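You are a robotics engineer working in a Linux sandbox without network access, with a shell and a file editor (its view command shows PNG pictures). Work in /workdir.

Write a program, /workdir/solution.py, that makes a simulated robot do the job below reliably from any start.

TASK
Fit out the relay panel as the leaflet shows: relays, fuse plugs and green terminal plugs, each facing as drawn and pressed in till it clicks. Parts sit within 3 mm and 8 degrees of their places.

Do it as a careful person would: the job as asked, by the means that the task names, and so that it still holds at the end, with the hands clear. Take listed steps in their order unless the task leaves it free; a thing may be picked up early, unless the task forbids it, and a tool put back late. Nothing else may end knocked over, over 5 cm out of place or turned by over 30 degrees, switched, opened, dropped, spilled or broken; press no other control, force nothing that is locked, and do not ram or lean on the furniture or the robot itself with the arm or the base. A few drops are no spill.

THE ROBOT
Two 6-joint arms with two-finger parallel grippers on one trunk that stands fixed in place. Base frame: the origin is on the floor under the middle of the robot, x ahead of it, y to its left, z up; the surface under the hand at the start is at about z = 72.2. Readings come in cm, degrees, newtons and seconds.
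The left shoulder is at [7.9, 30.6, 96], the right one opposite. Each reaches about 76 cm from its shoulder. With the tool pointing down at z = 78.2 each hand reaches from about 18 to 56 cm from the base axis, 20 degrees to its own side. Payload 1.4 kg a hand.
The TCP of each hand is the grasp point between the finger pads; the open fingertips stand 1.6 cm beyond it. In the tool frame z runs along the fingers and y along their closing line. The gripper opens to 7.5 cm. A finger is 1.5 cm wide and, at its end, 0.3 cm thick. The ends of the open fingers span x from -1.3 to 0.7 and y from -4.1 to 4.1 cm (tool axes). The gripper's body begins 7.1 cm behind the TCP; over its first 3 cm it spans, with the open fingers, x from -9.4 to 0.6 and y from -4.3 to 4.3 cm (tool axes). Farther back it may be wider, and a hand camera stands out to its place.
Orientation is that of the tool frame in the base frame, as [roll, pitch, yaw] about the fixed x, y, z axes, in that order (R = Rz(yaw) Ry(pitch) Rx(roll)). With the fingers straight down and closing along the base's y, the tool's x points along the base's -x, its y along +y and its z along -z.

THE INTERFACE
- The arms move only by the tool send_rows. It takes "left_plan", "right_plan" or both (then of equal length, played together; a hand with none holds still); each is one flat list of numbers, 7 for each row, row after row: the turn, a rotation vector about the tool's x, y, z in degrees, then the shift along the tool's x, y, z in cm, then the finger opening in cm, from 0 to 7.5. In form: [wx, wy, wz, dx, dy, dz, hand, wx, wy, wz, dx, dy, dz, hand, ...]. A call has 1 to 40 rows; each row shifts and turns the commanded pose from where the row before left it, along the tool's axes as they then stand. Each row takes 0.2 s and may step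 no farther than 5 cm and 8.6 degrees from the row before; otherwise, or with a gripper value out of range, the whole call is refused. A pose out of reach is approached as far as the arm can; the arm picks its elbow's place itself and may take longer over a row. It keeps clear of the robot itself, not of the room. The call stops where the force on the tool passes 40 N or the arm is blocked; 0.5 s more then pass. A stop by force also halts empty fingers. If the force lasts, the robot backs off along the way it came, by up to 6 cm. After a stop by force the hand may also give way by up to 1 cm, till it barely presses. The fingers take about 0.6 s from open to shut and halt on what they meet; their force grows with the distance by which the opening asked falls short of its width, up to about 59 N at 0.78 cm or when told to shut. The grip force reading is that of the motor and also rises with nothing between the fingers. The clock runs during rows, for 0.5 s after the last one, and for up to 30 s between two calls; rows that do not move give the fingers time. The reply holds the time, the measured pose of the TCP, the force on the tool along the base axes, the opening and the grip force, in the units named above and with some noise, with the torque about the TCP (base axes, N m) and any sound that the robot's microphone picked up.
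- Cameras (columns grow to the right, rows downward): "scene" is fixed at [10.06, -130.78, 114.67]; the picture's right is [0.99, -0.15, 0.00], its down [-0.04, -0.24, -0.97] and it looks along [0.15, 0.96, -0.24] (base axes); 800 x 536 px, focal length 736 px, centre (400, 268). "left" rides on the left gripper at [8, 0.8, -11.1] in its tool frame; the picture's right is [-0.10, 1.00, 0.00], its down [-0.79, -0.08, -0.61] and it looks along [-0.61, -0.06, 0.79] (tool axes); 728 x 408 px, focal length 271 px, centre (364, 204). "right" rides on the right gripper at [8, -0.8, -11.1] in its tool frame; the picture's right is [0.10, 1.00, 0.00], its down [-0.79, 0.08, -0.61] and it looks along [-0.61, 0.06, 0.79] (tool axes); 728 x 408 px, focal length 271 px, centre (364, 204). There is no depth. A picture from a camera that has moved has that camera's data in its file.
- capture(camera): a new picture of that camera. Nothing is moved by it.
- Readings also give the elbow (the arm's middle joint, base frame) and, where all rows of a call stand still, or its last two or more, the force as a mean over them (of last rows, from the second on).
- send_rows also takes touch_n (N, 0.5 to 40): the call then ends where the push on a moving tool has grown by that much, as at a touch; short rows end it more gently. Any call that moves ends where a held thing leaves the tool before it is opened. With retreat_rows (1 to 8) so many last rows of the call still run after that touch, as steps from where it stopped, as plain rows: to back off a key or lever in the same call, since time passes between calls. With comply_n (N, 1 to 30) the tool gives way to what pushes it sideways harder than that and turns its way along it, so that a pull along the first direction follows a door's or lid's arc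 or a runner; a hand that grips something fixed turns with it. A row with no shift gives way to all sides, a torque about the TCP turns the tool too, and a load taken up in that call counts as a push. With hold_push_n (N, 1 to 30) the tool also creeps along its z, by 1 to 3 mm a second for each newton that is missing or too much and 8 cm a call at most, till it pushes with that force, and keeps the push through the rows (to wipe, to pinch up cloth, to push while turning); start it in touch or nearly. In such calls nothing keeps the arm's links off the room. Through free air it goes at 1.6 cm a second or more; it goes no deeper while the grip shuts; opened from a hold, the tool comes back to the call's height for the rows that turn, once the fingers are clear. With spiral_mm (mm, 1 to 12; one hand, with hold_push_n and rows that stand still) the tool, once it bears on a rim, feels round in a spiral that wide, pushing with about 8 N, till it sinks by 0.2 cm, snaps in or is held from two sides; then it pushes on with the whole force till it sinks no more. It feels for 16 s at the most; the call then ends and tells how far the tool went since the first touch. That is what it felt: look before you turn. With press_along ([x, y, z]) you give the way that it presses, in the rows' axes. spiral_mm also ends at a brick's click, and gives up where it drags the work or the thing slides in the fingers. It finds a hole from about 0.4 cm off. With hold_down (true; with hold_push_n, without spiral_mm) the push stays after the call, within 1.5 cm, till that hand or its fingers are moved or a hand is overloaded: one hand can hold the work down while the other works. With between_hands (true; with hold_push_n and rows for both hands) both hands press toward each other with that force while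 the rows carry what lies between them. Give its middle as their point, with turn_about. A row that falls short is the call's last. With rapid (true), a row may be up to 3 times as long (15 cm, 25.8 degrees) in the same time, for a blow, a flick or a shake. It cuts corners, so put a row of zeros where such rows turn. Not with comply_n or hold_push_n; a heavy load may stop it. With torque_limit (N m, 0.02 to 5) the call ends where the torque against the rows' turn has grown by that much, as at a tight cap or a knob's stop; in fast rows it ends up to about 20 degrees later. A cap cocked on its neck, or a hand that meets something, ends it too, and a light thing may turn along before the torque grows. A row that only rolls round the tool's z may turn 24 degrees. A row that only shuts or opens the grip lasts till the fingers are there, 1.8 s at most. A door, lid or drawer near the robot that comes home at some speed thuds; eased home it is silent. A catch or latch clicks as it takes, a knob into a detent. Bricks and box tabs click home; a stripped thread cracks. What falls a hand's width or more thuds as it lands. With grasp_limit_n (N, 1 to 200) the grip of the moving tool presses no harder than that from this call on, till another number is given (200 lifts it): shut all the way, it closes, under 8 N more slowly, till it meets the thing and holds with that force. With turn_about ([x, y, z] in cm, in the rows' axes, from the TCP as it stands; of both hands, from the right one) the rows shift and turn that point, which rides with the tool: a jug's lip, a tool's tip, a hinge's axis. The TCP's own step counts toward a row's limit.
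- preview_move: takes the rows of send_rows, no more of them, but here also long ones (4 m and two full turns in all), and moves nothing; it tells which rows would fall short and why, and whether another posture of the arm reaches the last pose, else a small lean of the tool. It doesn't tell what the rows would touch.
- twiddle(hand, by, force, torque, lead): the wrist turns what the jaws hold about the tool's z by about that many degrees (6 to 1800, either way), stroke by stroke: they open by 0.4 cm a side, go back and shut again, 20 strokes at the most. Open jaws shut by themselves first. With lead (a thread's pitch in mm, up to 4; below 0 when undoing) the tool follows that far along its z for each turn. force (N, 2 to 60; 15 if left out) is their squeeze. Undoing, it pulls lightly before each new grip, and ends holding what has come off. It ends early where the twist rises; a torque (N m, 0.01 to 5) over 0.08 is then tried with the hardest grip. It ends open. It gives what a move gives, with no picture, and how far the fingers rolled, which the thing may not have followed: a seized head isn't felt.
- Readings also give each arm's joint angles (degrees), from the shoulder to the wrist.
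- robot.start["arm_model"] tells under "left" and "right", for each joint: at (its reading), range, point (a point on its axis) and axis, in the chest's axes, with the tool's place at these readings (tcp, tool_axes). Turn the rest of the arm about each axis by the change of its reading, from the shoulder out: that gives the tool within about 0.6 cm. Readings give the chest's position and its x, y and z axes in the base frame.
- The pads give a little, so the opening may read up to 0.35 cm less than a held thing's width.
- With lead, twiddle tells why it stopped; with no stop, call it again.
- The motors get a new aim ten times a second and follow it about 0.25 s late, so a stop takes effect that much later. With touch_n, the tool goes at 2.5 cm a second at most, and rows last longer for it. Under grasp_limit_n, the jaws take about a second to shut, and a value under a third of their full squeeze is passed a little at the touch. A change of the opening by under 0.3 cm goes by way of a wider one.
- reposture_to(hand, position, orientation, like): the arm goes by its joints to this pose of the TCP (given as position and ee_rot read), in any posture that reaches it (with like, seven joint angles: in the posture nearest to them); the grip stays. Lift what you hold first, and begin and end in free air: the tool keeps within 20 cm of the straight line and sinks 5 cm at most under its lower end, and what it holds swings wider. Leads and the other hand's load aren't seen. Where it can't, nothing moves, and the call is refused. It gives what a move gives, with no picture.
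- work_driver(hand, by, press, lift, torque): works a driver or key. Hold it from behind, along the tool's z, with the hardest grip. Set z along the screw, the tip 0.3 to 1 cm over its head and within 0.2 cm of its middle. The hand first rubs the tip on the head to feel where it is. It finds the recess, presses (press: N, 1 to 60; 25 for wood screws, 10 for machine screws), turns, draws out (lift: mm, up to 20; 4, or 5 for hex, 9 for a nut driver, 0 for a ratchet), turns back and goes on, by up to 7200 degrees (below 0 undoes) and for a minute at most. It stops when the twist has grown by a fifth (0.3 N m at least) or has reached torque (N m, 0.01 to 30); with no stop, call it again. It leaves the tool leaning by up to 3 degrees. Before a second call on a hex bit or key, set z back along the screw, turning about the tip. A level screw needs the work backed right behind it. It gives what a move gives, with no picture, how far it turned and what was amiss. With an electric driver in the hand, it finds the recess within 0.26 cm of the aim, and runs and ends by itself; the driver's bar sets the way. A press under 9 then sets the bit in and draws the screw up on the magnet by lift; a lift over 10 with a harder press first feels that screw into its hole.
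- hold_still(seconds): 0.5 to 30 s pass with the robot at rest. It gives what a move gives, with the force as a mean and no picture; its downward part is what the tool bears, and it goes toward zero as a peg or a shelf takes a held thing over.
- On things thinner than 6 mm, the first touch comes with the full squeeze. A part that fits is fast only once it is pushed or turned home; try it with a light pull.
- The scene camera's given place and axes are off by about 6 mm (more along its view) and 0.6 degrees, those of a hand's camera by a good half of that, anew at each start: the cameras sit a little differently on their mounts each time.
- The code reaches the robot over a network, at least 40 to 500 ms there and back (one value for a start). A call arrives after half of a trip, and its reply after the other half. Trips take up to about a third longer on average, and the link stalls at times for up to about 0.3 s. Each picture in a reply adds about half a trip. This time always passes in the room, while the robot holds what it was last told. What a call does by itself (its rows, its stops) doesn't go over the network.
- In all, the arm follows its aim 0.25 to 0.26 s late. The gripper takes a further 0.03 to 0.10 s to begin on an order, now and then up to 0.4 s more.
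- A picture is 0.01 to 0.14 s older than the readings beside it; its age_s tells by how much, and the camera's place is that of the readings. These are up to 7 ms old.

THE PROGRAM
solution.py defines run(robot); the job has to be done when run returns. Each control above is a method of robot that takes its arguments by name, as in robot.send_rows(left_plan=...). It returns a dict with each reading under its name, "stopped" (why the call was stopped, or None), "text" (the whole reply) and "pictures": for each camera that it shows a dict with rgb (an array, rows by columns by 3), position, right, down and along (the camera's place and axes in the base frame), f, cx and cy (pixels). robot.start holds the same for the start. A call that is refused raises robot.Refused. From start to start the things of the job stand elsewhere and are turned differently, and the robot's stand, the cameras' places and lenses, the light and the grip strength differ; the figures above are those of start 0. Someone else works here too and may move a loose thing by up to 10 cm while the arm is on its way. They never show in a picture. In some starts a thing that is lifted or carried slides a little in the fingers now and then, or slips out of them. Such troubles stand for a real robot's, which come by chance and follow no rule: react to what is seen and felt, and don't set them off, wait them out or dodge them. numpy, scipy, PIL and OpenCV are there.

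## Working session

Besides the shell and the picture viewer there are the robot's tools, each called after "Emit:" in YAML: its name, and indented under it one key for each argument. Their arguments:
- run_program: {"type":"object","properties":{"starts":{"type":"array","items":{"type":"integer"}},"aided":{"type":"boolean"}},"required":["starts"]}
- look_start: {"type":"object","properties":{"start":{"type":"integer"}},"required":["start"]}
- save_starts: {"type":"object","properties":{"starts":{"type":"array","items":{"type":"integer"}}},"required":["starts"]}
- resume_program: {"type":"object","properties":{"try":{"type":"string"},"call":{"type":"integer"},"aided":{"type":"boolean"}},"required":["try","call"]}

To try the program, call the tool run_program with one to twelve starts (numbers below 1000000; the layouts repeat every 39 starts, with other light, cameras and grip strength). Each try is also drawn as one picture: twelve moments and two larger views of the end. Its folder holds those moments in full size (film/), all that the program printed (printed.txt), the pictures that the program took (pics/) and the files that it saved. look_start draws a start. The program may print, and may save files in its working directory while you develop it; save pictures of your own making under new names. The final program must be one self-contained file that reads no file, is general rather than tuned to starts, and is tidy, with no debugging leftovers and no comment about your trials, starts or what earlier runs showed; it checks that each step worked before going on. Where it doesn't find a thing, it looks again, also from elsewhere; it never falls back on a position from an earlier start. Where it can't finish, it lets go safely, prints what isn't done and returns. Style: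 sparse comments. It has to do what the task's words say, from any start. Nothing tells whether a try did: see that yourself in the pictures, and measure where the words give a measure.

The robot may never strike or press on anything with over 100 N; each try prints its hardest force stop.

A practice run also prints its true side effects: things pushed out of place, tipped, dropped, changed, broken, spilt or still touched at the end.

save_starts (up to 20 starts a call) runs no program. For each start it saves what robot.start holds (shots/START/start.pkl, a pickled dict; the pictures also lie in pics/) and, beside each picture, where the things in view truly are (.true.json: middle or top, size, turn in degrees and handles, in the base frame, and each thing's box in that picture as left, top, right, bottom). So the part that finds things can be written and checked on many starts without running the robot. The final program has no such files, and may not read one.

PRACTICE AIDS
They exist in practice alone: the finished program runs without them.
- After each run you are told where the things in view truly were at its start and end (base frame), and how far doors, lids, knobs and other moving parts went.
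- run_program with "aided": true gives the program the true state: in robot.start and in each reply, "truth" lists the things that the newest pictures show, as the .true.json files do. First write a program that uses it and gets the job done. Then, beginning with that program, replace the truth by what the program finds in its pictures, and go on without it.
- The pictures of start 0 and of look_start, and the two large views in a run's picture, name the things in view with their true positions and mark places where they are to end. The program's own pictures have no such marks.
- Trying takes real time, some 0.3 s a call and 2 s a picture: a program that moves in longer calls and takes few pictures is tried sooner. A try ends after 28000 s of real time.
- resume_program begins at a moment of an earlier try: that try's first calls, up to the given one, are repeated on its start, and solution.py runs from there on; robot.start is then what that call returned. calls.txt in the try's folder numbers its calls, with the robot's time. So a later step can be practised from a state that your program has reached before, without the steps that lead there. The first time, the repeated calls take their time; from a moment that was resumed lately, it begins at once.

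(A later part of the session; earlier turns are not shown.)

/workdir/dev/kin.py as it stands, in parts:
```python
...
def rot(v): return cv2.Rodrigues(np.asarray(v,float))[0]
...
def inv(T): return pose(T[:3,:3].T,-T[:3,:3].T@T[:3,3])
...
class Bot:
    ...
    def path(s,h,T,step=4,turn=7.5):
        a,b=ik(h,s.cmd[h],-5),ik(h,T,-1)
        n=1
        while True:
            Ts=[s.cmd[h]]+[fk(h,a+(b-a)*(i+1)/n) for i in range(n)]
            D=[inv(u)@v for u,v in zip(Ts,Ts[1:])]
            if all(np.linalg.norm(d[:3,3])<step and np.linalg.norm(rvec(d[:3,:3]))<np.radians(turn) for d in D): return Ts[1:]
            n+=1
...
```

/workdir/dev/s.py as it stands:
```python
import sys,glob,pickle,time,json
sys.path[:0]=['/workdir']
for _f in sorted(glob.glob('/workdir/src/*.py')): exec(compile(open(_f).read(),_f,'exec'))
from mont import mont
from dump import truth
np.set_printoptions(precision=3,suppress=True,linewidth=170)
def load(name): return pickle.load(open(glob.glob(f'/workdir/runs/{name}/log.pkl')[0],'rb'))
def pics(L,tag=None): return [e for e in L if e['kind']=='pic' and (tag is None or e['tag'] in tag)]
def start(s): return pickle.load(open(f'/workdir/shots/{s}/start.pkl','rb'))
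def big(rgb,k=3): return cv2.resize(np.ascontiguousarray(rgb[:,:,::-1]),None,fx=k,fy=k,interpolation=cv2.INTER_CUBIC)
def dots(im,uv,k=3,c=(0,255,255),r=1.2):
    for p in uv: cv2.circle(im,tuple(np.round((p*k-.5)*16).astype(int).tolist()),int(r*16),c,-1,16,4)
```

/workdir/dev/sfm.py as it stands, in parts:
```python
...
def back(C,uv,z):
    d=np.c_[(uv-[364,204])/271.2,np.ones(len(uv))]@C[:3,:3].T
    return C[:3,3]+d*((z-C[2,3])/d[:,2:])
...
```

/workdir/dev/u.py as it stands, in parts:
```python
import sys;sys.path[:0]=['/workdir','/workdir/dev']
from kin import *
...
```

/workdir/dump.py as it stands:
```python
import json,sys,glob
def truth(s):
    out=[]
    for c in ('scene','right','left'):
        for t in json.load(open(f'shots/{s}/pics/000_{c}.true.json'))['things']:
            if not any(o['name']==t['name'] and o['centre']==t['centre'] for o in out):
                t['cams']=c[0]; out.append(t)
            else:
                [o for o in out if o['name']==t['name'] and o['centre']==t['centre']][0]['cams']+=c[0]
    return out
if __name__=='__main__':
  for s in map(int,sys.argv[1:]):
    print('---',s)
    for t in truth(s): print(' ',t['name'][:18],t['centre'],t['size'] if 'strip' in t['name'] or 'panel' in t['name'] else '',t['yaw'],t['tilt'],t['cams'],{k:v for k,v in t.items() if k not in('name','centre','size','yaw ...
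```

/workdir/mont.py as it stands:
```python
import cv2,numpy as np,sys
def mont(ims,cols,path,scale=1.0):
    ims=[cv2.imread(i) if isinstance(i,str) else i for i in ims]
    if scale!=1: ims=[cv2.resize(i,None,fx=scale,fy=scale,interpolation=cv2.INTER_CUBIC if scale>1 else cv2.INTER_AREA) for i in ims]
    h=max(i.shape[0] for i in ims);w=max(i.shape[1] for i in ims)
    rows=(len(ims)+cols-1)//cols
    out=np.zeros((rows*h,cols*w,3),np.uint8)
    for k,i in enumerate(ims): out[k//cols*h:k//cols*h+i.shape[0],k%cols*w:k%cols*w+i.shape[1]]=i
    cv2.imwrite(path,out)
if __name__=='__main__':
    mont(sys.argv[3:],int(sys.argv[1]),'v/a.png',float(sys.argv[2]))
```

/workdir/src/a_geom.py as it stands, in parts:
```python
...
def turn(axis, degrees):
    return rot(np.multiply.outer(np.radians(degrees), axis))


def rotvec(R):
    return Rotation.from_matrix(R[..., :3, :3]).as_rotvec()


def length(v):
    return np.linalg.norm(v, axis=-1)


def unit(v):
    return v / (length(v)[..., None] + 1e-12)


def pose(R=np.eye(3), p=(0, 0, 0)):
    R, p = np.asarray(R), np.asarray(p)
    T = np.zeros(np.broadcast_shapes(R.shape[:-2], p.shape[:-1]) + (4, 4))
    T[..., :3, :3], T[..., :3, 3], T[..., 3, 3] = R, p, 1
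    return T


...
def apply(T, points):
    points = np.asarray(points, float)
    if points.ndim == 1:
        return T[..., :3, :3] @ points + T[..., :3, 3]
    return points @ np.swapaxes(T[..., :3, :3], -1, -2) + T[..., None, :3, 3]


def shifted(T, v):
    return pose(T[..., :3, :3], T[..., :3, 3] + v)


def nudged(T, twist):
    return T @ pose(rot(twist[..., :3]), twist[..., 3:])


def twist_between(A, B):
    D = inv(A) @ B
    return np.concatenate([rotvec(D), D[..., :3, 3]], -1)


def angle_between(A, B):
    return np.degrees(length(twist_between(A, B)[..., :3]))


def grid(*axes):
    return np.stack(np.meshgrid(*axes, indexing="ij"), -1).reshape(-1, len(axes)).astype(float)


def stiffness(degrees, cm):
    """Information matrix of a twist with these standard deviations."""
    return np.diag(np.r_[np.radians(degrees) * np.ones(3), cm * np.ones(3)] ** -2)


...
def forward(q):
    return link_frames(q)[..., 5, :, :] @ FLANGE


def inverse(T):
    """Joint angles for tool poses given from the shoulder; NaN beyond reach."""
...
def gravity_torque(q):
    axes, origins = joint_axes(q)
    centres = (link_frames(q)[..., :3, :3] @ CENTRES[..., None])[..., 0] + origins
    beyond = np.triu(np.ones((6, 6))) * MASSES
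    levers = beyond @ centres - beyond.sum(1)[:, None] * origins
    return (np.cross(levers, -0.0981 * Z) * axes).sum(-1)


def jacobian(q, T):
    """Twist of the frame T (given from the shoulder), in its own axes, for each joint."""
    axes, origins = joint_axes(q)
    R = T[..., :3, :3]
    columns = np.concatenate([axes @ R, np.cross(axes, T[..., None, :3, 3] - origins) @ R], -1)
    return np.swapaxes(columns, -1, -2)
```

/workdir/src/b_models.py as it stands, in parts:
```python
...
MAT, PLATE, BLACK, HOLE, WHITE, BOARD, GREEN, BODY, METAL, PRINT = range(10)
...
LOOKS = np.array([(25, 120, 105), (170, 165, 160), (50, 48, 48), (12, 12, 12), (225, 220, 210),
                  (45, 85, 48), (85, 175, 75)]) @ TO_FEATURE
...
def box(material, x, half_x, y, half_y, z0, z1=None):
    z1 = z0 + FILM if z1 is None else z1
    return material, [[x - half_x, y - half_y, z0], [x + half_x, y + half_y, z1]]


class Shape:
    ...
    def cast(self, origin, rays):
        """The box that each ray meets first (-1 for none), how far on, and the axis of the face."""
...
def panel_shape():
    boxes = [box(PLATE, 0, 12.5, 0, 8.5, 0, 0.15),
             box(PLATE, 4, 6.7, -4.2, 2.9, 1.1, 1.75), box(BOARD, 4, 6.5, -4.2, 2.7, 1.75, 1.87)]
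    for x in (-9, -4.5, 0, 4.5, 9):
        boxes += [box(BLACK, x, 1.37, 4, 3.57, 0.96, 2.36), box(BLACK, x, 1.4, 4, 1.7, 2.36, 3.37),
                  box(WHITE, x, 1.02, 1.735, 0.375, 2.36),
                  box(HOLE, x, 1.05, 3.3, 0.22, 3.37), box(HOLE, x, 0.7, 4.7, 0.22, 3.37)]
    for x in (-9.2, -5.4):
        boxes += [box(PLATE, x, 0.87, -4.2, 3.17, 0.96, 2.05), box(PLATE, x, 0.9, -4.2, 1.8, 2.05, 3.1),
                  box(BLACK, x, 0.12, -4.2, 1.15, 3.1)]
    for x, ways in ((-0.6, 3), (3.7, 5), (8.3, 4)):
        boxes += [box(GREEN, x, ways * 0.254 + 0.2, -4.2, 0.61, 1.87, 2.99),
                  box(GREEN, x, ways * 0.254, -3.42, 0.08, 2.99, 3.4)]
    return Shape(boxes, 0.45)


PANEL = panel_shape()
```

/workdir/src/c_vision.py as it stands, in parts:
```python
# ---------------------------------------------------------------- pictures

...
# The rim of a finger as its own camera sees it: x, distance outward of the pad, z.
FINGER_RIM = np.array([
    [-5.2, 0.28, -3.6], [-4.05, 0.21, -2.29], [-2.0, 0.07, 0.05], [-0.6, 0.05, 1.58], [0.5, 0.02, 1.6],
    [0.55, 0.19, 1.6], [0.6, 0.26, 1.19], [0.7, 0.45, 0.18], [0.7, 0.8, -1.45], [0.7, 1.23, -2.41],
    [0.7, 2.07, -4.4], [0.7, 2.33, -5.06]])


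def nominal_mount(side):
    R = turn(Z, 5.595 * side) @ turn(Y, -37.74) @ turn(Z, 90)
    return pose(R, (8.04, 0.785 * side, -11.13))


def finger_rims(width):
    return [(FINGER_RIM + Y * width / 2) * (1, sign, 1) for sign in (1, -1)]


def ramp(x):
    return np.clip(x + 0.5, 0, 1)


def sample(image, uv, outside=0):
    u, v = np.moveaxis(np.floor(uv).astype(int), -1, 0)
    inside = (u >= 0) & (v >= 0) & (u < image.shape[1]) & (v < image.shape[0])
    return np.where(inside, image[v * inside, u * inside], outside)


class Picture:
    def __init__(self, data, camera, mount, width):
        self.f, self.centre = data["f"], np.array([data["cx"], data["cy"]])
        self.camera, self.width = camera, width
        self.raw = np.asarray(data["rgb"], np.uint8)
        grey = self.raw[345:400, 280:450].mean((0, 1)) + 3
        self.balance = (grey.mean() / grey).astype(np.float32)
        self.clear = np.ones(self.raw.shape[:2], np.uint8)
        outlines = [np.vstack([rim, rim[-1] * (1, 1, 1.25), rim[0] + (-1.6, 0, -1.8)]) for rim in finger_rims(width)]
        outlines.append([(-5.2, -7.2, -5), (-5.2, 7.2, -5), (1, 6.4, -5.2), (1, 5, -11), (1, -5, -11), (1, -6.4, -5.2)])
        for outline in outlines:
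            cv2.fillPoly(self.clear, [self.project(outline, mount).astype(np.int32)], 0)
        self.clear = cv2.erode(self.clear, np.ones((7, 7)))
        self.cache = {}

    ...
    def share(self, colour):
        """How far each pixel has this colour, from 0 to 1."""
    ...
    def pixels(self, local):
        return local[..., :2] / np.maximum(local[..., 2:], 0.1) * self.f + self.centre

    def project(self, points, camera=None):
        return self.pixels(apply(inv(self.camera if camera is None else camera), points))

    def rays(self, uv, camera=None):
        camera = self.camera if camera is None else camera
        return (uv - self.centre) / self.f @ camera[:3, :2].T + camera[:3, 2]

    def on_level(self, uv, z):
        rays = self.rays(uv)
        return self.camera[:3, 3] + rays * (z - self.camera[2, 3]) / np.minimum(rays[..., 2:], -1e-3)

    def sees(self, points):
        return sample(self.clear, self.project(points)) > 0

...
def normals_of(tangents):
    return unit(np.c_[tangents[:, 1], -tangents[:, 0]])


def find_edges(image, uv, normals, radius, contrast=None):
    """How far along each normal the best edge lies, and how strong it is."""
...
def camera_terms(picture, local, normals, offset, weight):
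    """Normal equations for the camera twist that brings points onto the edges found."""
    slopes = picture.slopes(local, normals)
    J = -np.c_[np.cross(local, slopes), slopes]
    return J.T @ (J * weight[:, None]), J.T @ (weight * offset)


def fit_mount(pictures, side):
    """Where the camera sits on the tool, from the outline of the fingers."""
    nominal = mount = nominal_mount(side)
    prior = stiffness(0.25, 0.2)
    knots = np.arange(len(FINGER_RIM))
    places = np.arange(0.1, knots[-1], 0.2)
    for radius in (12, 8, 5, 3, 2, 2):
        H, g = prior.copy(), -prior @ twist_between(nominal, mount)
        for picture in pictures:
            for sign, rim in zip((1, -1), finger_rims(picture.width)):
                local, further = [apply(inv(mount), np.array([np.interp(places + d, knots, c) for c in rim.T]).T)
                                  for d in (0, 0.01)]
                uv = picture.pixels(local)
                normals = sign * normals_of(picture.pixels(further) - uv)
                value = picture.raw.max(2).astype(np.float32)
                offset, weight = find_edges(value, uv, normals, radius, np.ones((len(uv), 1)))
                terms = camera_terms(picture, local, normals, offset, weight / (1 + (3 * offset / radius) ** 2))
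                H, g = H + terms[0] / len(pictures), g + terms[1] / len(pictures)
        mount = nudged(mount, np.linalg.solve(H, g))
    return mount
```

View /workdir/v/a.png

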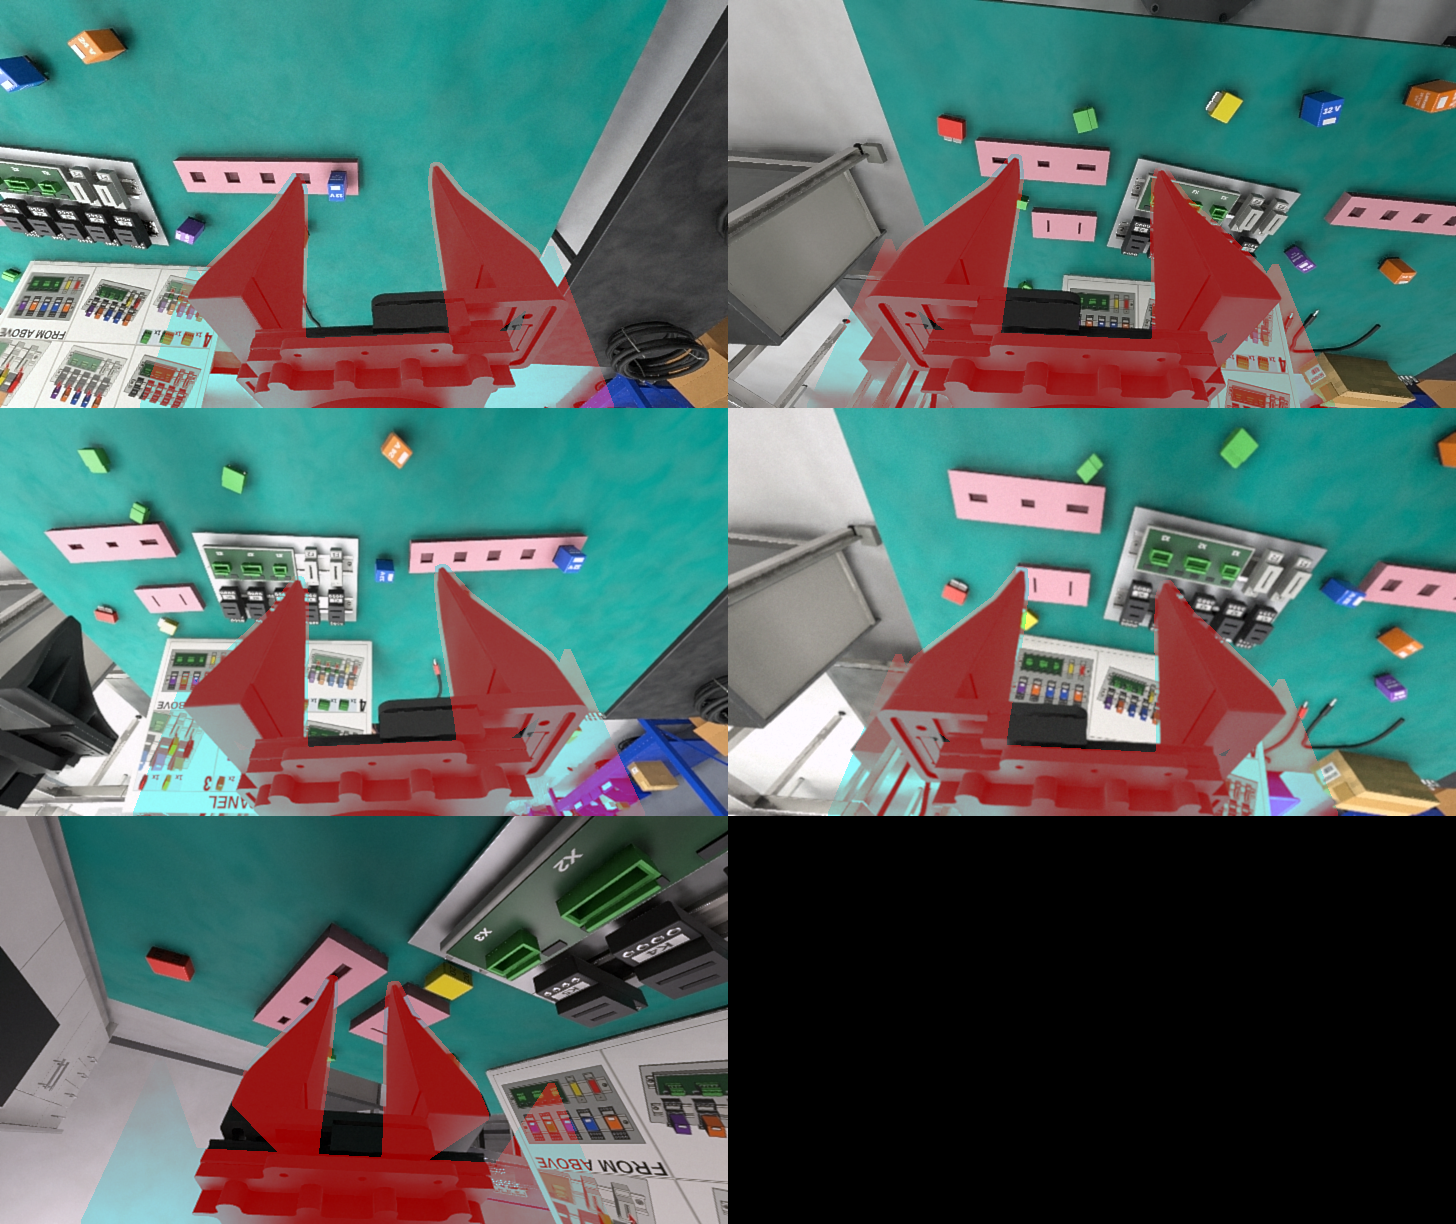

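```bash
cd /workdir && cat > dev/ed.py <<'E'
def sub(path,*pairs):
    p='/workdir/src/'+path;s=open(p).read()
    for a,b in zip(pairs[::2],pairs[1::2]):
        assert s.count(a)==1,(s.count(a),a)
        s=s.replace(a,b)
    open(p,'w').write(s)
def between(path,a,b,new):
    p='/workdir/src/'+path;s=open(p).read();assert s.count(a)==1,(s.count(a),a)
    i=s.index(a);j=s.index(b,i+len(a)) if b else len(s)
    open(p,'w').write(s[:i]+new+s[j:])
E
cat > /tmp/e.py <<'E'
import sys;sys.path[:0]=['/workdir/dev']
from ed import *
between('c_vision.py','FINGER_RIM = np','\n\n\ndef nominal','''FINGER_RIM = np.array([
    [-5.197, 0.259, -3.605], [-3.992, 0.165, -2.346], [-1.884, 0.027, 0.036], [-0.52, 0.019, 1.561],
    [0.518, 0.024, 1.58], [0.602, 0.233, 1.583], [0.647, 0.293, 1.284], [0.622, 0.503, 0.184],
    [0.655, 0.737, -1.234], [0.654, 1.232, -2.41], [0.648, 2.109, -4.473], [0.73, 2.247, -5.075]])''')
between('c_vision.py','        outlines = [np','        self.cache = {}','''        fingers = [np.vstack([rim, rim[-1] * (1, 1, 1.2), rim[0] - (1.6, 0, 1.8)]) for rim in finger_rims(width)]
        for finger in fingers:
            cv2.fillPoly(self.clear, [self.project(finger, mount).astype(np.int32)], 0)
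        self.clear = cv2.erode(self.clear, np.ones((7, 7)))
        rack = grid((-7.4, 0.8), (-width / 2 - 2.5, width / 2 + 2.5), (-5.4,))
        self.hide(np.vstack([rack, grid((-7.4, -1.5), (-5.6, 5.6), (-7, -13))]), mount)
''')
sub('c_vision.py','''    def sees(self''','''    def hide(self, points, camera=None):
        hull = cv2.convexHull(self.project(points, camera).clip(-5000, 5000).astype(np.int32))
        cv2.fillConvexPoly(self.clear, hull, 0)
        cv2.polylines(self.clear, [hull], True, 0, 5)

    def sees(self''',
'stiffness(0.25, 0.2)','stiffness(0.2, np.array([0.2, 0.2, 0.4]))\n    values = [picture.raw.max(2).astype(np.float32) for picture in pictures]',
'        for picture in pictures:\n','        for picture, value in zip(pictures, values):\n',
'                value = picture.raw.max(2).astype(np.float32)\n','')
sub('b_models.py','box(PLATE, x, 0.87, -4.2, 3.17, 0.96, 2.05), box(PLATE, x, 0.9, -4.2, 1.8, 2.05, 3.1),','box(PLATE, x, 0.87, -4.2, 3.17, 0.96, 2.05), box(PLATE, x, 0.9, -4.2, 1.8, 2.05, 3.05),','1.15, 3.1)','1.15, 3.05)')
E
python3 /tmp/e.py; cat >> src/c_vision.py <<'E'


def visible_edges(shape, picture, camera, masked=True):
    """Edge points of a shape that a camera (given in the shape's frame) sees, and what lies beside them."""
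    points, directions, eye = shape.points, shape.directions, camera[:3, 3]
    uv = picture.project(points, camera)
    keep = (np.abs(uv - picture.centre) < picture.centre - 4).all(1) & ((points - eye) @ camera[:3, 2] > 2)
    if masked:
        keep &= sample(picture.clear, uv) > 0
    keep[keep] = shape.cast(eye, points[keep] - eye)[1] > 0.999
    points, uv = points[keep], uv[keep]
    normals = normals_of(picture.project(points + 0.01 * directions[keep], camera) - uv)
    beside = uv + normals * np.array([-1.8, -0.15, 0.15, 1.8])[:, None, None]
    boxes, _, faces = shape.cast(eye, picture.rays(beside.reshape(-1, 2), camera))
    return points, normals, shape.materials[boxes].reshape(4, -1), faces.reshape(4, -1)


def track_panel(picture, camera, expected, prior, radii):
    """Fits the camera (in the panel's frame) to the panel's edges: pose, information, edges, share that fit."""
    for radius in radii:
        points, normals, beside, _ = visible_edges(PANEL, picture, camera)
        keep = (beside[0] == beside[1]) & (beside[1] != beside[2]) & (beside[2] == beside[3])
        if keep.sum() < 40:
            return camera, np.zeros((6, 6)), 0, 0.0
        local, normals = apply(inv(camera), points[keep]), normals[keep]
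        contrast = unit(LOOKS[beside[2, keep]] - LOOKS[beside[1, keep]])
        offset, strength = find_edges(picture.feature, picture.pixels(local), normals, radius, contrast)
        H, g = camera_terms(picture, local, normals, offset, strength / (1 + (3 * offset / radius) ** 2))
        camera = nudged(camera, np.linalg.solve(H + prior, g - prior @ twist_between(expected, camera)))
    return camera, H, len(offset), np.mean((strength > 0.1) & (np.abs(offset) < 0.7))


def likeness(picture, swatches, placings):
    """How well the colours of a thing, given as (colour, points, weight), agree at each placing."""
    total = 0
    for colour, points, weight in swatches:
        votes = cv2.blur((2 * picture.share(colour) - 1) * picture.clear, (3, 3))
        total += weight * sample(votes, picture.pixels(apply(inv(picture.camera) @ placings, points))).mean(-1)
    return total


def flat_pose(x_y_yaw, z=TABLE):
    x, y, yaw = np.moveaxis(np.asarray(x_y_yaw, float), -1, 0)
    return pose(turn(Z, yaw), np.stack([x, y, np.full_like(x, z)], -1))


def climb(score, placing, spread, rounds=7):
    random = np.random.default_rng(0)
    for k in range(rounds):
        twists = random.normal(size=(300, 6)) * spread * 0.75 ** k
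        values = score(nudged(placing, twists))
        placing = nudged(placing, twists[np.argsort(-values)[:8]].mean(0))
    return placing, values.max()


SOCKET_X = np.arange(-9, 9.1, 4.5)
PANEL_SWATCHES = [
    ("dark", grid(np.add.outer(SOCKET_X, (-0.7, 0.7)).ravel(), (2.8, 4, 5.2), (3.3,)), 2),
    ("green", grid(np.arange(-1.5, 10, 1.8), (-6, -4.2, -3), (1.9,)), 2),
    ("light", grid((-11.7, -9.2, -7.3, -5.4), (-7.6, -5, -2), (1,)), 1),
    ("mat", np.vstack([grid((-14, 14), (-6, 0, 6), (0,)), grid((-10, -5, 0, 5, 10), (-10, 11), (0,))]), 1)]


def search_panel(picture):
    """Looks for the panel all over the table; gives what track_panel gives."""
    placings = flat_pose(grid(np.arange(22, 76, 2), np.arange(-28, 29, 2), np.arange(0, 360, 12)))
    values = likeness(picture, PANEL_SWATCHES, placings)
    results = []
    for _ in range(2):
        start = placings[values.argmax()]
        values[(length(placings[:, :3, 3] - start[:3, 3]) < 4) & (placings[:, :3, 0] @ start[:3, 0] > 0.9)] = -99
        placing, _ = climb(lambda T: likeness(picture, PANEL_SWATCHES, T), start, (0.01, 0.01, 0.08, 1, 1, 0.8))
        camera = inv(placing) @ picture.camera
        results.append(track_panel(picture, camera, camera, stiffness(2, 1.5), (12, 12, 9, 9, 6, 6, 4, 4, 3, 3, 2, 2)))
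    return max(results, key=lambda result: result[3])
E
cat > src/e_calib.py <<'E'
# ---------------------------------------------------------------- what the readings really mean

class ArmModel:
    """Turns motor readings into the true tool pose and back."""

    # Per joint: offset, sag under load, slack taken up by load, slack taken up by motion; then shoulder and flange.
    SPREAD = np.r_[np.radians([2.5] * 6 + [0.01, 0.2, 0.3, 0.5, 0.5, 0.01] + [0.01, 0.01, 0.01, 0.15, 0.15, 0.01]
                              + [0.25, 0.05, 0.05, 0.1, 0.2, 0.2]), [0.5] * 3, np.radians([0.3] * 3), [0.08] * 3]

    def __init__(self, shoulder):
        self.shoulder = np.asarray(shoulder, float)
        self.errors = np.zeros(len(self.SPREAD))

    @staticmethod
    def causes(q, slack):
        load = gravity_torque(q)
        return np.stack([np.ones_like(q), load, np.tanh(load / 0.1), slack * np.ones_like(q)], -2)

    def joint_error(self, q, slack):
        return (self.causes(q, slack) * self.errors[:24].reshape(4, 6)).sum(-2)

    def tool(self, q, slack=0):
        T = nudged(forward(q + self.joint_error(q, slack)), self.errors[27:])
        return shifted(T, self.shoulder + self.errors[24:27])

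    def link_angles(self, T):
        return inverse(shifted(T, -self.shoulder - self.errors[24:27]) @ inv(nudged(np.eye(4), self.errors[27:])))

    def rough_joints(self, T):
        return self.link_angles(T) - self.joint_error(np.radians([0, 45, -10, 50, 0, 0]), 0)

    def joints(self, T, slack=0):
        return self.link_angles(T) - self.joint_error(np.nan_to_num(self.rough_joints(T)), slack)

    def sensitivity(self, q, slack, mount):
        """Twist of the camera for each error, and the covariance of what no error explains."""
        links = q + self.joint_error(q, slack)
        camera = nudged(forward(links), self.errors[27:]) @ mount
        J = jacobian(links, camera)
        by_joint = (J[..., None, :] * self.causes(q, slack)[..., None, :, :]).reshape(q.shape[:-1] + (6, 24))
        rest = np.zeros(q.shape[:-1] + (6, 9))
        rest[..., 3:, :3] = np.swapaxes(camera[..., :3, :3], -1, -2)
        rest[..., :3, 3:6] = rest[..., 3:, 6:] = mount[:3, :3].T
        rest[..., 3:, 3:6] = (np.cross(np.eye(3), mount[:3, 3]) @ mount[:3, :3]).T
        wobble = J * np.radians([0.1, 0.06, 0.06, 0.12, 0.15, 0.15])
        noise = wobble @ np.swapaxes(wobble, -1, -2) + np.linalg.inv(stiffness(0.1, 0.04))
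        return np.concatenate([by_joint, rest], -1), noise


class Calibration:
    """The errors of both arms and the place of the panel, from all views of the panel."""

    def __init__(self, models):
        self.models, self.views = models, [[] for _ in models]
        self.place = None
        self.prior = np.diag(np.r_[np.tile(ArmModel.SPREAD, 2), 100, 100, 1000] ** -2)
        self.covariance = np.linalg.inv(self.prior)

    @property
    def panel(self):
        return flat_pose(self.place)

    def linearise(self, model, q, slack, mount):
        camera = model.tool(q, slack) @ mount
        by_arm, noise = model.sensitivity(q, slack, mount)
        size, R = by_arm.shape[-1], camera[..., :3, :3]
        J = np.zeros(q.shape[:-1] + (6, len(self.prior)))
        J[..., self.models.index(model) * size:][..., :size] = by_arm
        J[..., 3:, -3], J[..., 3:, -2] = -R[..., 0, :], -R[..., 1, :]
        swing = np.cross(Z, camera[..., :3, 3] - self.panel[:3, 3])
        J[..., -1] = -np.radians(np.concatenate([R[..., 2, :], (swing[..., None, :] @ R)[..., 0, :]], -1))
        return inv(self.panel) @ camera, J, noise

    def expect(self, model, q, slack, mount):
        """The camera in the panel's frame, and the covariance of that guess."""
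        camera, J, noise = self.linearise(model, q, slack, mount)
        return camera, J @ self.covariance @ J.T + noise

    def add(self, model, q, slack, mount, camera, information):
        if self.place is None:
            self.place = self.place_from(model.tool(q, slack) @ mount @ inv(camera))
        spread = np.linalg.inv(information + stiffness(20, 20))
        self.views[self.models.index(model)].append([q, slack, mount, camera, spread])
        for _ in range(5 if min(map(len, self.views)) < 6 else 2):
            self.improve()

    @staticmethod
    def place_from(T):
        return np.r_[T[:2, 3], np.degrees(np.arctan2(T[1, 0], T[0, 0]))]

    def move_panel(self, T):
        before, self.place = self.panel, self.place_from(T)
        for view in sum(self.views, []):
            view[3] = inv(self.panel) @ before @ view[3]
            view[4] = view[4] + np.linalg.inv(stiffness(0.4, 0.3))

    def improve(self):
        H = self.prior.copy()
        g = -H @ np.r_[self.models[0].errors, self.models[1].errors, 0, 0, 0]
        for model, views in zip(self.models, self.views):
            if not views:
                continue
            q, slack, mounts, seen, spread = map(np.array, zip(*views))
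            camera, J, noise = self.linearise(model, q, slack, mounts[-1])
            miss, W = twist_between(camera, seen), np.linalg.inv(noise + spread)
            if len(views) > 3:
                W = W / np.sqrt(1 + np.einsum("ni,nij,nj->n", miss, W, miss) / 12)[:, None, None]
            weighted = (W @ J).reshape(-1, len(g))
            H += J.reshape(-1, len(g)).T @ weighted
            g += miss.ravel() @ weighted
        self.covariance = np.linalg.inv(H)
        step = self.covariance @ g
        for model, part in zip(self.models, step[:-3].reshape(2, -1)):
            model.errors += part
        self.place += step[-3:]
E
cat >> dev/s.py <<'E'
def readq(r,h): return inverse(pose(Rotation.from_euler('xyz',r[h+'_ee_rot'],degrees=True).as_matrix(),np.array(r[h+'_position'])-(6,30*SIDES[h],96)))
def replay(name,verbose=False):
    L=load(name);M={h:ArmModel((6,30*s,96)) for h,s in SIDES.items()};cal=Calibration(list(M.values()));sl={h:np.zeros(6) for h in M};ql={};out=[]
    mt={h:fit_mount([Picture(e['pic'],np.eye(4),nominal_mount(s),7.5) for e in pics(L) if e['h']==h][:3],s) for h,s in SIDES.items()}
    for e in L:
        h=e['h'];q=readq(e['r'],h);sl[h]=np.clip(sl[h]+np.degrees(q-ql.get(h,q))/.25,-1,1);ql[h]=q
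        if e['kind']!='pic':continue
        p=Picture(e['pic'],M[h].tool(q,sl[h])@mt[h],mt[h],e['r'][h+'_width']);t=time.time();p.e=e;p.state=(M[h],q,sl[h],mt[h]);out.append(p);ex=None
        if not cal.views[cal.models.index(M[h])]: C,H,n,g=search_panel(p)
        else:
            ex,S=cal.expect(*p.state);C,H,n,g=track_panel(p,ex,ex,np.linalg.inv(S),(10,7,5,3,2,2))
        if verbose:print(h,e['tag'],n,round(g,2),round(time.time()-t,2),None if ex is None else twist_between(ex@inv(mt[h]),C@inv(mt[h]))*([57.3]*3+[1]*3))
        if g>.45 and n>60: cal.add(*p.state,C,H)
        p.cache.clear()
    for p in out:p.camera=p.state[0].tool(*p.state[1:3])@p.state[3]
    return cal,out
E
cat > /tmp/a.py <<'E'
import sys;sys.path[:0]=['/workdir/dev']
from s import *
for s in (1,7,13,33):
    cal,P=replay(f'006_start{s}',s in(1,));print(cal.place,[(t['centre'],t['yaw']) for t in truth(s) if 'panel' in t['name']])
cal,P=replay('004*');print(cal.place,np.degrees(cal.models[1].errors[:24]).reshape(4,6),cal.models[1].errors[24:])
for s in range(39):
  r=start(s);t=[t for t in truth(s) if 'panel' in t['name']][0];o=''
  for h,sd in SIDES.items():
    p=Picture(r['pictures'][h],shifted(forward(readq(r,h)),(6,30*sd,96))@nominal_mount(sd),nominal_mount(sd),7.5);C,H,n,g=search_panel(p);pl=Calibration.place_from(p.camera@inv(C))-[*t['centre'][:2],t['yaw']];pl[2]=(pl[2]+180)%360-180
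    o+=f'{n:4d} {g:.2f} {pl.round()}   '
  print(s,o)
E
time python3 /tmp/a.py
```

```text
left survey 43 0.21 0.37 None
left survey 47 1.0 0.26 None
left survey 505 0.84 0.9 None
left survey 242 0.86 0.11 [ 0.143 -0.044  0.152 -0.41   0.157 -0.135]
left orange relay 387 0.88 0.13 [-0.48   0.039 -0.296 -0.13   0.167  0.234]
left blue relay 0 0.0 0.01 [ 0.076 -0.132 -0.262 -0.39  -0.107  0.025]
left blue relay 170 0.79 0.06 [ 0.567  0.02   0.194 -0.017 -0.463 -0.106]
left orange relay 214 0.77 0.09 [-0.429  0.064  0.13  -0.155 -0.288  0.247]
left purple relay 116 0.85 0.04 [-0.28   0.055 -0.127  0.075  0.083 -0.042]
right survey 54 0.59 0.28 None
right survey 58 0.67 0.39 None
right survey 490 0.7 0.64 None
right survey 336 0.88 0.13 [ 0.402  0.121 -0.199 -0.086 -0.035  0.121]
right red fuse plug 0 0.0 0.0 [0. 0. 0. 0. 0. 0.]
right yellow fuse plug 281 0.85 0.11 [ 0.124 -0.331  0.034 -0.115 -0.162  0.349]
right three way terminal plug 178 0.85 0.07 [-0.069 -0.043  0.168  0.111 -0.036  0.003]
right five way terminal plug 356 0.79 0.15 [ 0.046 -0.415 -0.065  0.048 -0.291 -0.054]
right four way terminal plug 248 0.88 0.09 [ 0.273  0.109  0.176  0.053 -0.084 -0.027]
[ 61.374   5.154 -92.025] [([61.3, 3.4, 74.2], -94.0)]
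[ 38.035   2.068 136.1  ] [([37.1, 2.4, 74.2], 137.0)]
[ 38.865  -8.493 -87.518] [([38.9, -9.3, 74.2], -89.0)]
[ 49.01   -2.398 -85.064] [([49.9, -3.3, 74.2], -87.0)]
[ 39.316 -10.951 -80.011] [[-2.933 -0.383  0.129  3.193 -1.6   -0.23 ]
 [ 0.     0.008  0.242 -0.08  -0.164 -0.   ]
 [ 0.    -0.     0.     0.146 -0.152 -0.   ]
 [-0.159 -0.074  0.014 -0.018 -0.127 -0.053]] [ 0.203  0.124 -0.484 -0.001  0.004 -0.     0.02   0.002  0.074]
0  344 0.93 [-3. -1. -2.]    629 0.88 [ 2.  1. -0.]   
1  359 0.75 [-0.  0. -1.]    371 0.74 [-2.  1.  0.]   
2  669 0.87 [-3.  0. -2.]    525 0.86 [ 0.  2. -0.]   
3   74 0.22 [ 17. -21. 168.]    455 0.74 [1. 2. 2.]   
4  497 0.87 [-0. -0. -0.]    446 0.91 [-2. -1.  2.]   
5  572 0.84 [-1.  1. -0.]    597 0.92 [ 1. -0.  1.]   
6  655 0.86 [-1.  0.  1.]    526 0.89 [ 1. -2. -5.]   
7  530 0.85 [-1. -2. -0.]     65 0.83 [ 31. -13. 145.]   
8  433 0.44 [-0.  1.  3.]    469 0.76 [-2. -0.  0.]   
9  492 0.31 [-1.  6. -7.]    447 0.77 [-1.  2.  3.]   
10  293 0.43 [-4.  2. -8.]    320 0.88 [0. 1. 1.]   
11  576 0.86 [-2.  0. -2.]    502 0.81 [0. 2. 1.]   
12   80 0.61 [  22.    7. -103.]    531 0.88 [ 0. -1.  0.]   
13  154 0.21 [4. 2. 9.]    692 0.91 [-1.  0.  1.]   
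14  550 0.85 [-1.  1.  4.]    197 0.81 [ 4. -0. -2.]   
15  288 0.80 [ 1. -0.  2.]    375 0.70 [ 2. -3. -1.]   
16  498 0.87 [-1. -1. -1.]    224 0.23 [  6. -27. -96.]   
17  498 0.89 [ 2. -2.  2.]    493 0.84 [1. 1. 1.]   
18   51 0.20 [ 22.  22. -67.]    435 0.88 [-0.  1.  1.]   
19  482 0.90 [1. 1. 2.]    616 0.90 [ 2.  1. -2.]   
20  366 0.75 [1. 1. 3.]    478 0.87 [ 1.  1. -1.]   
21  418 0.47 [-2.  5.  1.]    436 0.75 [ 2. -2. -2.]   
22  405 0.83 [2. 1. 3.]    359 0.77 [ 3. -1. -2.]   
23  586 0.90 [ 2. -2.  0.]    624 0.85 [-0.  0.  4.]   
24  673 0.88 [-1. -1.  1.]    578 0.93 [-2.  0.  1.]   
25  461 0.65 [-1. -1. -1.]    501 0.83 [-1.  1.  2.]   
26  521 0.87 [0. 2. 5.]    389 0.86 [ 2.  1. -2.]   
27  305 0.77 [3. 2. 2.]    569 0.87 [-0. -0.  0.]   
28  687 0.86 [-0. -1. -3.]    550 0.91 [-0. -1.  2.]   
29  199 0.63 [-5.  2. -1.]    332 0.23 [-5. -4. 14.]   
30  457 0.83 [-2.  1. -1.]    256 0.86 [-1. -0.  1.]   
31  515 0.86 [0. 1. 2.]     92 0.70 [ 19. -20.   1.]   
32  583 0.76 [-0.  1. -1.]    503 0.78 [ 1.  3. -3.]   
33  260 0.42 [ 1.  1. -0.]    509 0.91 [ 1. -1. -1.]   
34  641 0.91 [-0. -1.  2.]     66 0.95 [0. 1. 2.]   
35  351 0.46 [2. 3. 4.]    409 0.71 [-3.  1.  2.]   
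36  540 0.90 [-1. -0.  2.]    568 0.78 [-1.  1.  1.]   
37  476 0.91 [-0. -0.  1.]    238 0.89 [-3.  1.  2.]   
38  323 0.89 [1. 1. 3.]    401 0.91 [1. 2. 3.]   
real	1m18.083s
user	1m18.201s
sys	0m0.738s
```

```bash
cd /workdir && cat > src/d_parts.py <<'E'
# ---------------------------------------------------------------- seeing the parts

# Turns that leave a part upright, on its front, on either side, on its back and on its head.
RESTS = np.array([np.eye(3), turn(X, 90), turn(Y, 90), turn(Y, -90), turn(X, -90), turn(X, 180)])


class Guess:
    def __init__(self, kind, T, cost=0.0):
        self.kind, self.T, self.cost = kind, T, cost

    @property
    def centre(self):
        return apply(self.T, self.kind.centre)

    def same_as(self, other):
        return self.kind is other.kind and length(self.centre - other.centre) < 1.2 and min(
            angle_between(self.T @ flip, other.T) for flip in symmetries(self.kind)) < 25


def symmetries(kind):
    return pose(turn(Z, [0, 180] if kind is FUSE else [0]))


def resting(kind, R, place):
    """Poses with these turns that stand on the table, the body's middle over a place."""
    origin = np.asarray(place, float) - R @ kind.centre
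    origin[..., 2] = TABLE - (R[..., 2, :] @ kind.corners.reshape(-1, 3).T).min(-1)
    return pose(R, origin)


def spot_parts(picture, colour):
    """Rough places of blobs that could be a part of this colour."""
    relay = KINDS[colour][0] is RELAY
    mask = ((picture.share(colour) > 0.5) & (picture.clear > 0)).astype(np.uint8)
    mask = cv2.morphologyEx(cv2.morphologyEx(mask, cv2.MORPH_OPEN, np.ones((3, 3))), cv2.MORPH_CLOSE, np.ones((3, 3)))
    count, labels, stats, middles = cv2.connectedComponentsWithStats(mask)
    places = []
    for k in range(1, count):
        left, top, width, height, area = stats[k]
        place = picture.on_level(middles[k] + 0.5, TABLE + (2.6 if relay else 0.8))
        local = apply(inv(picture.camera), place)
        size = area * local[2] ** 3 / length(local) / picture.f ** 2
        if area < 25 or length(local) > 60 or not (2.5 if relay else 1.5) < size < 32:
            continue
        window = np.s_[max(top - 6, 0):top + height + 6, max(left - 6, 0):left + width + 6]
        blob = (labels[window] == k).astype(np.uint8)
        ring = cv2.dilate(blob, np.ones((11, 11))) > cv2.dilate(blob, np.ones((5, 5)))
        if (picture.share("mat")[window] + picture.share("pink")[window])[ring].mean() > 0.3:
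            places.append(place)
    return places


def window_round(picture, place, reach):
    local = apply(inv(picture.camera), place)
    half = int(reach * picture.f * length(local) / max(local[2], 5) ** 2)
    left, top = (picture.pixels(local) - half).astype(int)
    return np.stack(np.meshgrid(left + np.arange(2 * half), top + np.arange(2 * half)), -1) + 0.5


def match_outlines(picture, colour, guesses, place, reach=1.5):
    """Slides each guess to where its outline covers the colour best; the best come first."""
    window = window_round(picture, place, 3 + reach)
    share = sample(np.where(picture.clear, picture.share(colour), 0.4), window, 0.4)
    share = np.maximum(share, 0.5 * sample(picture.share("light"), window) * (guesses[0].kind is RELAY))
    scale = min(1.0, 100 / len(window))
    votes = cv2.resize((2 * share - 1).astype(np.float32), None, fx=scale, fy=scale, interpolation=cv2.INTER_AREA)
    found = []
    for guess in guesses:
        kind = guess.kind
        corners = picture.project(apply(guess.T, kind.corners[kind.materials[:-1] == BODY])) * scale
        low = corners.min((0, 1))
        size = np.minimum(corners.max((0, 1)) - low + 2, len(votes)).astype(int)
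        stencil = np.zeros(size[::-1] * 3, np.uint8)
        for outline in corners:
            cv2.fillConvexPoly(stencil, cv2.convexHull(((outline - low) * 3).astype(np.int32)), 1)
        stencil = cv2.resize(stencil.astype(np.float32), tuple(map(int, size)), interpolation=cv2.INTER_AREA)
        _, best, _, corner = cv2.minMaxLoc(cv2.matchTemplate(votes, stencil, cv2.TM_CCORR))
        middle = picture.project(guess.centre) + (corner - low) / scale + window[0, 0] - 0.5
        found.append(Guess(kind, shifted(guess.T, picture.on_level(middle, guess.centre[2]) - guess.centre), -best))
    return sorted(found, key=lambda guess: guess.cost)


def part_edges(kind, T, picture, colour, radius):
    """Edge points (part's frame), their normals, how far off they were found and how surely."""
    camera = inv(T) @ picture.camera
    points, normals, beside, faces = visible_edges(kind, picture, camera)
    body = beside == BODY
    outline = (body[0] == body[1]) & (body[1] != body[2]) & (body[2] == body[3])
    outline &= np.isin(beside[1:3], (BODY, MAT, WHITE, BLACK)).all(0)
    crease = body.all(0) & (faces[0] == faces[1]) & (faces[1] != faces[2]) & (faces[2] == faces[3])
    blade = np.isin(beside, (METAL, MAT)).all(0) & (beside[0] != beside[3]) & (beside[1] != beside[2])
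    keep = outline | ((crease | blade) & (radius <= 2.5))
    if not keep.any():
        return points[keep], normals[keep], np.zeros(0), np.zeros(0)
    points, normals = points[keep], normals[keep]
    uv = picture.project(points, camera)
    if radius > 2.5:
        inward = np.where(body[2, keep], 60.0, -60.0)[:, None]
        offset, strength = find_edges(picture.share(colour), uv, normals, radius, inward)
    else:
        offset, strength = find_edges(picture.feature, uv, normals, radius)
    return points, normals, offset, strength / (1 + (2.5 * offset / radius) ** 2)


def refine_part(guess, pictures, colour, prior, radii=(5, 3, 2.5, 2, 1.5)):
    """Fits a part to its edges. The prior holds the body's middle, in the axes that the cameras are given in."""
    kind, T = guess.kind, guess.T
    slips = np.zeros((len(pictures), 2))
    for radius in radii:
        centre = apply(T, kind.centre)
        H = np.diag(np.r_[np.zeros(6), np.full(slips.size - 2, 0.1), 1e4, 1e4])
        H[:6, :6] = prior
        g = -H @ np.r_[rotvec(T[:3, :3] @ guess.T[:3, :3].T), centre - guess.centre, slips.ravel()]
        for k, picture in enumerate(pictures):
            seen = slipped(T, picture, slips[k])
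            points, normals, offset, weight = part_edges(kind, seen, picture, colour, radius)
            slopes = picture.slopes(apply(inv(picture.camera) @ seen, points), normals) @ picture.camera[:3, :3].T
            J = np.zeros((len(points), len(g)))
            J[:, :3], J[:, 3:6] = np.cross(apply(T, points) - centre, slopes), slopes
            J[:, 6 + 2 * k:8 + 2 * k] = normals
            H, g = H + J.T @ (J * weight[:, None]), g + J.T @ (weight * offset)
        step = np.linalg.solve(H, g)
        R = rot(step[:3]) @ T[:3, :3]
        T, slips = pose(R, centre + step[3:6] - R @ kind.centre), slips + step[6:].reshape(-1, 2)
    return T, [slipped(T, picture, slip) for picture, slip in zip(pictures, slips)]


def slipped(T, picture, pixels):
    depth = apply(inv(picture.camera), T[:3, 3])[2]
    return shifted(T, picture.camera[:3, :2] @ pixels * depth / picture.f)


def misfit(kind, T, picture, colour, place):
    """The area in cm² around a place where the picture disagrees with a part at this pose."""
    uv = window_round(picture, place, 3.8).reshape(-1, 2)
    uv = uv[sample(picture.clear, uv) > 0]
    total = sample(picture.share(colour), uv).sum()
    camera = inv(T) @ picture.camera
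    corners = picture.project(grid(*kind.bounds.T), camera)
    uv = uv[((uv > corners.min(0)) & (uv < corners.max(0))).all(1)]
    boxes, _, faces = kind.cast(camera[:3, 3], picture.rays(uv, camera))
    uv, faces, material = uv[boxes >= 0], faces[boxes >= 0], kind.materials[boxes[boxes >= 0]]
    own, light = sample(picture.share(colour), uv), sample(picture.share("light"), uv)
    ground = sample(picture.share("mat"), uv) + sample(picture.share("pink"), uv) * (colour != "red")
    feature = picture.feature[uv[:, 1].astype(int), uv[:, 0].astype(int)]
    odd = np.full(len(uv), 0.5)
    for axis in range(3):
        plain = feature[(faces == axis) & (material == BODY)]
        if len(plain):
            usual = np.median(plain, 0)
            odd[faces == axis] = ramp(length(feature[faces == axis] - usual) / (8 + 0.12 * usual[0]) - 1)
    cost = np.select([material == BODY, material == WHITE, material == PRINT, material == BLACK],
                     [(1 - own) * (1 - 0.5 * light) + 0.5 * odd, 1 - 0.5 * (light + odd), ground, own + 0.3 * ground],
                     0.3 * own + 0.7 * ground + 0.2 - 0.5 * odd)
    return (total - own.sum() + cost.sum()) * (apply(inv(picture.camera), place)[2] / picture.f) ** 2


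def distinct(guesses, most):
    kept = []
    for guess in guesses:
        if len(kept) < most and not any(guess.same_as(other) for other in kept):
            kept.append(guess)
    return kept


def rank_guesses(guesses, pictures, colour, place, prior):
    ranked = []
    for guess in guesses:
        T, seen = refine_part(guess, pictures, colour, prior, (8, 5, 3, 2.5, 2, 1.5))
        cost = np.mean([misfit(guess.kind, S, picture, colour, place) for S, picture in zip(seen, pictures)])
        ranked.append(Guess(guess.kind, T, cost))
    return distinct(sorted(ranked, key=lambda guess: guess.cost), len(ranked))


ON_TABLE = stiffness([1, 1, 30], np.array([2, 2, 0.15]))


def identify(pictures, colour, place):
    """Ranks the ways in which a part of this colour may be resting near a place."""
    guesses = []
    for kind in KINDS[colour]:
        rests = RESTS[[1, 2, 5]] if kind is FUSE else RESTS
        turns = (turn(Z, np.arange(0, 360, 15))[:, None] @ rests).reshape(-1, 3, 3)
        options = [Guess(kind, T) for T in resting(kind, turns, place)]
        guesses += distinct(match_outlines(pictures[-1], colour, options, place), 8)
    return rank_guesses(guesses, pictures, colour, place, ON_TABLE)
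E
cat >> dev/s.py <<'E'
def crop(p,kind,T,k=3,half=42,text=''):
    c=np.round(p.project(apply(T,kind.centre)));im=big(cv2.getRectSubPix(p.raw,(2*half,2*half),tuple(map(float,c-.5))),k)
    pts,*_=visible_edges(kind,p,inv(T)@p.camera,False);dots(im,p.project(apply(T,pts))-c+half,k,(255,255,255),.5)
    for i,t in enumerate(text.split('\n')):cv2.putText(im,t,(2,12+13*i),0,.42,(255,255,255),1,16)
    return im
def tcol(t): return 'green' if 'terminal' in t['name'] else t['name'].split()[0]
E
cat > /tmp/b.py <<'E'
import sys;sys.path[:0]=['/workdir/dev']
from s import *
out=[]
for n in ('004*','006_start1','006_start7','006_start13','006_start33'):
    cal,P=replay(n);tr=truth(0 if n[2]=='4' else int(n[9:]));pt=[t for t in tr if 'panel' in t['name']][0];G=cal.panel@inv(flat_pose([*pt['centre'][:2],pt['yaw']]))
    for p in P:
        t=p.e.get('target') or ([t for t in tr if t['name']==p.e['tag']]+[None])[0]
        out.append(dict(run=n,tag=p.e['tag'],pic=p.e['pic'],camera=inv(G)@p.camera,mount=p.state[3],width=p.width,t=t,h=p.e['h']))
pickle.dump(out,open('dev/views.pkl','wb'))
E
python3 /tmp/b.py; cat > /tmp/a.py <<'E'
import sys;sys.path[:0]=['/workdir/dev']
from s import *
V=[v for v in pickle.load(open('dev/views.pkl','rb')) if v['t'] and 'plug' in v['tag']];ims=[]
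for v in V:
    p=Picture(v['pic'],v['camera'],v['mount'],7.5);t=v['t'];t0=time.time();G=identify([p],tcol(t),np.array(t['centre']));g=G[0]
    print(t['name'][:10],g.kind.name,g.T[2,:3].round(1),apply(g.T,g.kind.bounds.mean(0))-t['centre'],round(time.time()-t0,1),t['size'])
    ims.append(crop(p,g.kind,g.T,half=36,text=f"{t['name'][:5]} {g.kind.name[:5]} {g.cost:.2f} {G[1].cost:.2f}"))
mont(ims,7,'v/a.png')
E
time python3 /tmp/a.py
```

```text
yellow fus fuse [-1.  0.  0.] [-0.077 -0.119 -0.479] 0.2 [1.3, 3.0, 3.2]
yellow fus fuse [-1. -0.  0.] [-0.18  -0.176 -0.307] 0.1 [1.3, 3.0, 3.2]
yellow fus fuse [-1. -0.  0.] [-0.038 -0.119 -0.245] 0.1 [1.3, 3.0, 3.2]
yellow fus fuse [-1. -0.  0.] [-0.079 -0.045 -0.543] 0.1 [1.3, 3.0, 3.2]
five way t 5 way plug [ 0.  1. -0.] [-0.234 -0.505 -0.239] 0.5 [2.5, 1.6, 2.6]
five way t 5 way plug [ 0.  1. -0.] [-0.293 -0.464 -0.291] 0.5 [2.5, 1.6, 2.6]
five way t 5 way plug [-0.  1. -0.] [ 1.885 -1.634  0.362] 0.4 [2.5, 1.6, 2.6]
five way t 5 way plug [ 0.  1. -0.] [-0.186 -0.311 -0.341] 0.5 [2.5, 1.6, 2.6]
four way t 4 way plug [-0.  1.  0.] [ 0.094 -0.456 -0.496] 0.5 [2.0, 1.6, 2.6]
four way t 4 way plug [ 0.  1. -0.] [-0.013 -0.364 -0.497] 0.5 [2.0, 1.6, 2.6]
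four way t 4 way plug [0. 1. 0.] [ 0.058 -0.223 -0.5  ] 0.4 [2.0, 1.6, 2.6]
three way  3 way plug [0. 1. 0.] [-0.181 -0.41  -0.329] 0.4 [1.5, 1.6, 2.6]
three way  3 way plug [0. 1. 0.] [-0.235 -0.359 -0.379] 0.5 [1.5, 1.6, 2.6]
three way  3 way plug [-0.  1.  0.] [-0.125 -0.291 -0.392] 0.5 [1.5, 1.6, 2.6]
red fuse p fuse [-1. -0. -0.] [-0.345 -0.457 -0.236] 0.1 [1.3, 3.0, 3.2]
red fuse p fuse [-0.  1.  0.] [-0.644 -0.059  0.904] 0.1 [1.3, 3.0, 3.2]
red fuse p fuse [-1. -0. -0.] [-0.245 -0.403  0.072] 0.1 [1.3, 3.0, 3.2]
red fuse p fuse [-1.  0. -0.] [-0.194 -0.307 -0.272] 0.1 [1.3, 3.0, 3.2]
red fuse p fuse [-1. -0.  0.] [-0.703  0.376 -0.386] 0.1 [1.3, 3.0, 3.2]
yellow fus fuse [-1.  0.  0.] [-0.202  0.133 -0.272] 0.1 [1.3, 3.0, 3.2]
three way  3 way plug [0. 1. 0.] [-0.049 -0.115 -0.208] 0.4 [1.5, 1.6, 2.6]
five way t 4 way plug [ 0.  1. -0.] [-0.871 -0.317  0.026] 0.4 [2.5, 1.6, 2.6]
four way t 4 way plug [-0. -1. -0.] [-0.051 -0.482 -0.015] 0.4 [2.0, 1.6, 2.6]
red fuse p fuse [-1.  0. -0.] [-0.003 -0.067 -0.375] 0.1 [1.3, 3.0, 3.2]
yellow fus fuse [-1.  0. -0.] [ 0.037  0.035 -0.586] 0.1 [1.3, 3.0, 3.2]
three way  3 way plug [0. 1. 0.] [-0.475 -0.019 -0.343] 0.4 [1.5, 1.6, 2.6]
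five way t 5 way plug [ 0.  1. -0.] [-0.246 -0.211 -0.466] 0.4 [2.5, 1.6, 2.6]
four way t 4 way plug [-0.  1.  0.] [-0.032 -0.103 -0.383] 0.4 [2.0, 1.6, 2.6]
red fuse p fuse [-1. -0.  0.] [-1.007 -0.171 -0.56 ] 0.1 [1.3, 3.0, 3.2]
yellow fus fuse [-1.  0.  0.] [-0.152  0.045 -0.214] 0.1 [1.3, 3.0, 3.2]
three way  3 way plug [0. 1. 0.] [-0.659 -0.18  -0.333] 0.4 [1.5, 1.6, 2.6]
five way t 5 way plug [ 0. -1. -0.] [-0.385  0.083 -0.173] 0.4 [2.5, 1.6, 2.6]
four way t 4 way plug [0. 1. 0.] [-0.329  0.105 -0.277] 0.4 [2.0, 1.6, 2.6]
red fuse p fuse [-1. -0.  0.] [-0.948  0.171 -0.385] 0.1 [1.3, 3.0, 3.2]
yellow fus fuse [-1. -0.  0.] [-0.523  0.002 -0.295] 0.1 [1.3, 3.0, 3.2]
three way  3 way plug [0. 1. 0.] [ 0.071  0.589 -0.122] 0.4 [1.5, 1.6, 2.6]
five way t 3 way plug [ 0.  1. -0.] [-0.116 -0.166 -0.423] 0.4 [2.5, 1.6, 2.6]
four way t 4 way plug [-0. -1. -0.] [ 0.007 -0.046 -0.155] 0.4 [2.0, 1.6, 2.6]
real	0m12.310s
user	0m12.274s
sys	0m0.219s
```

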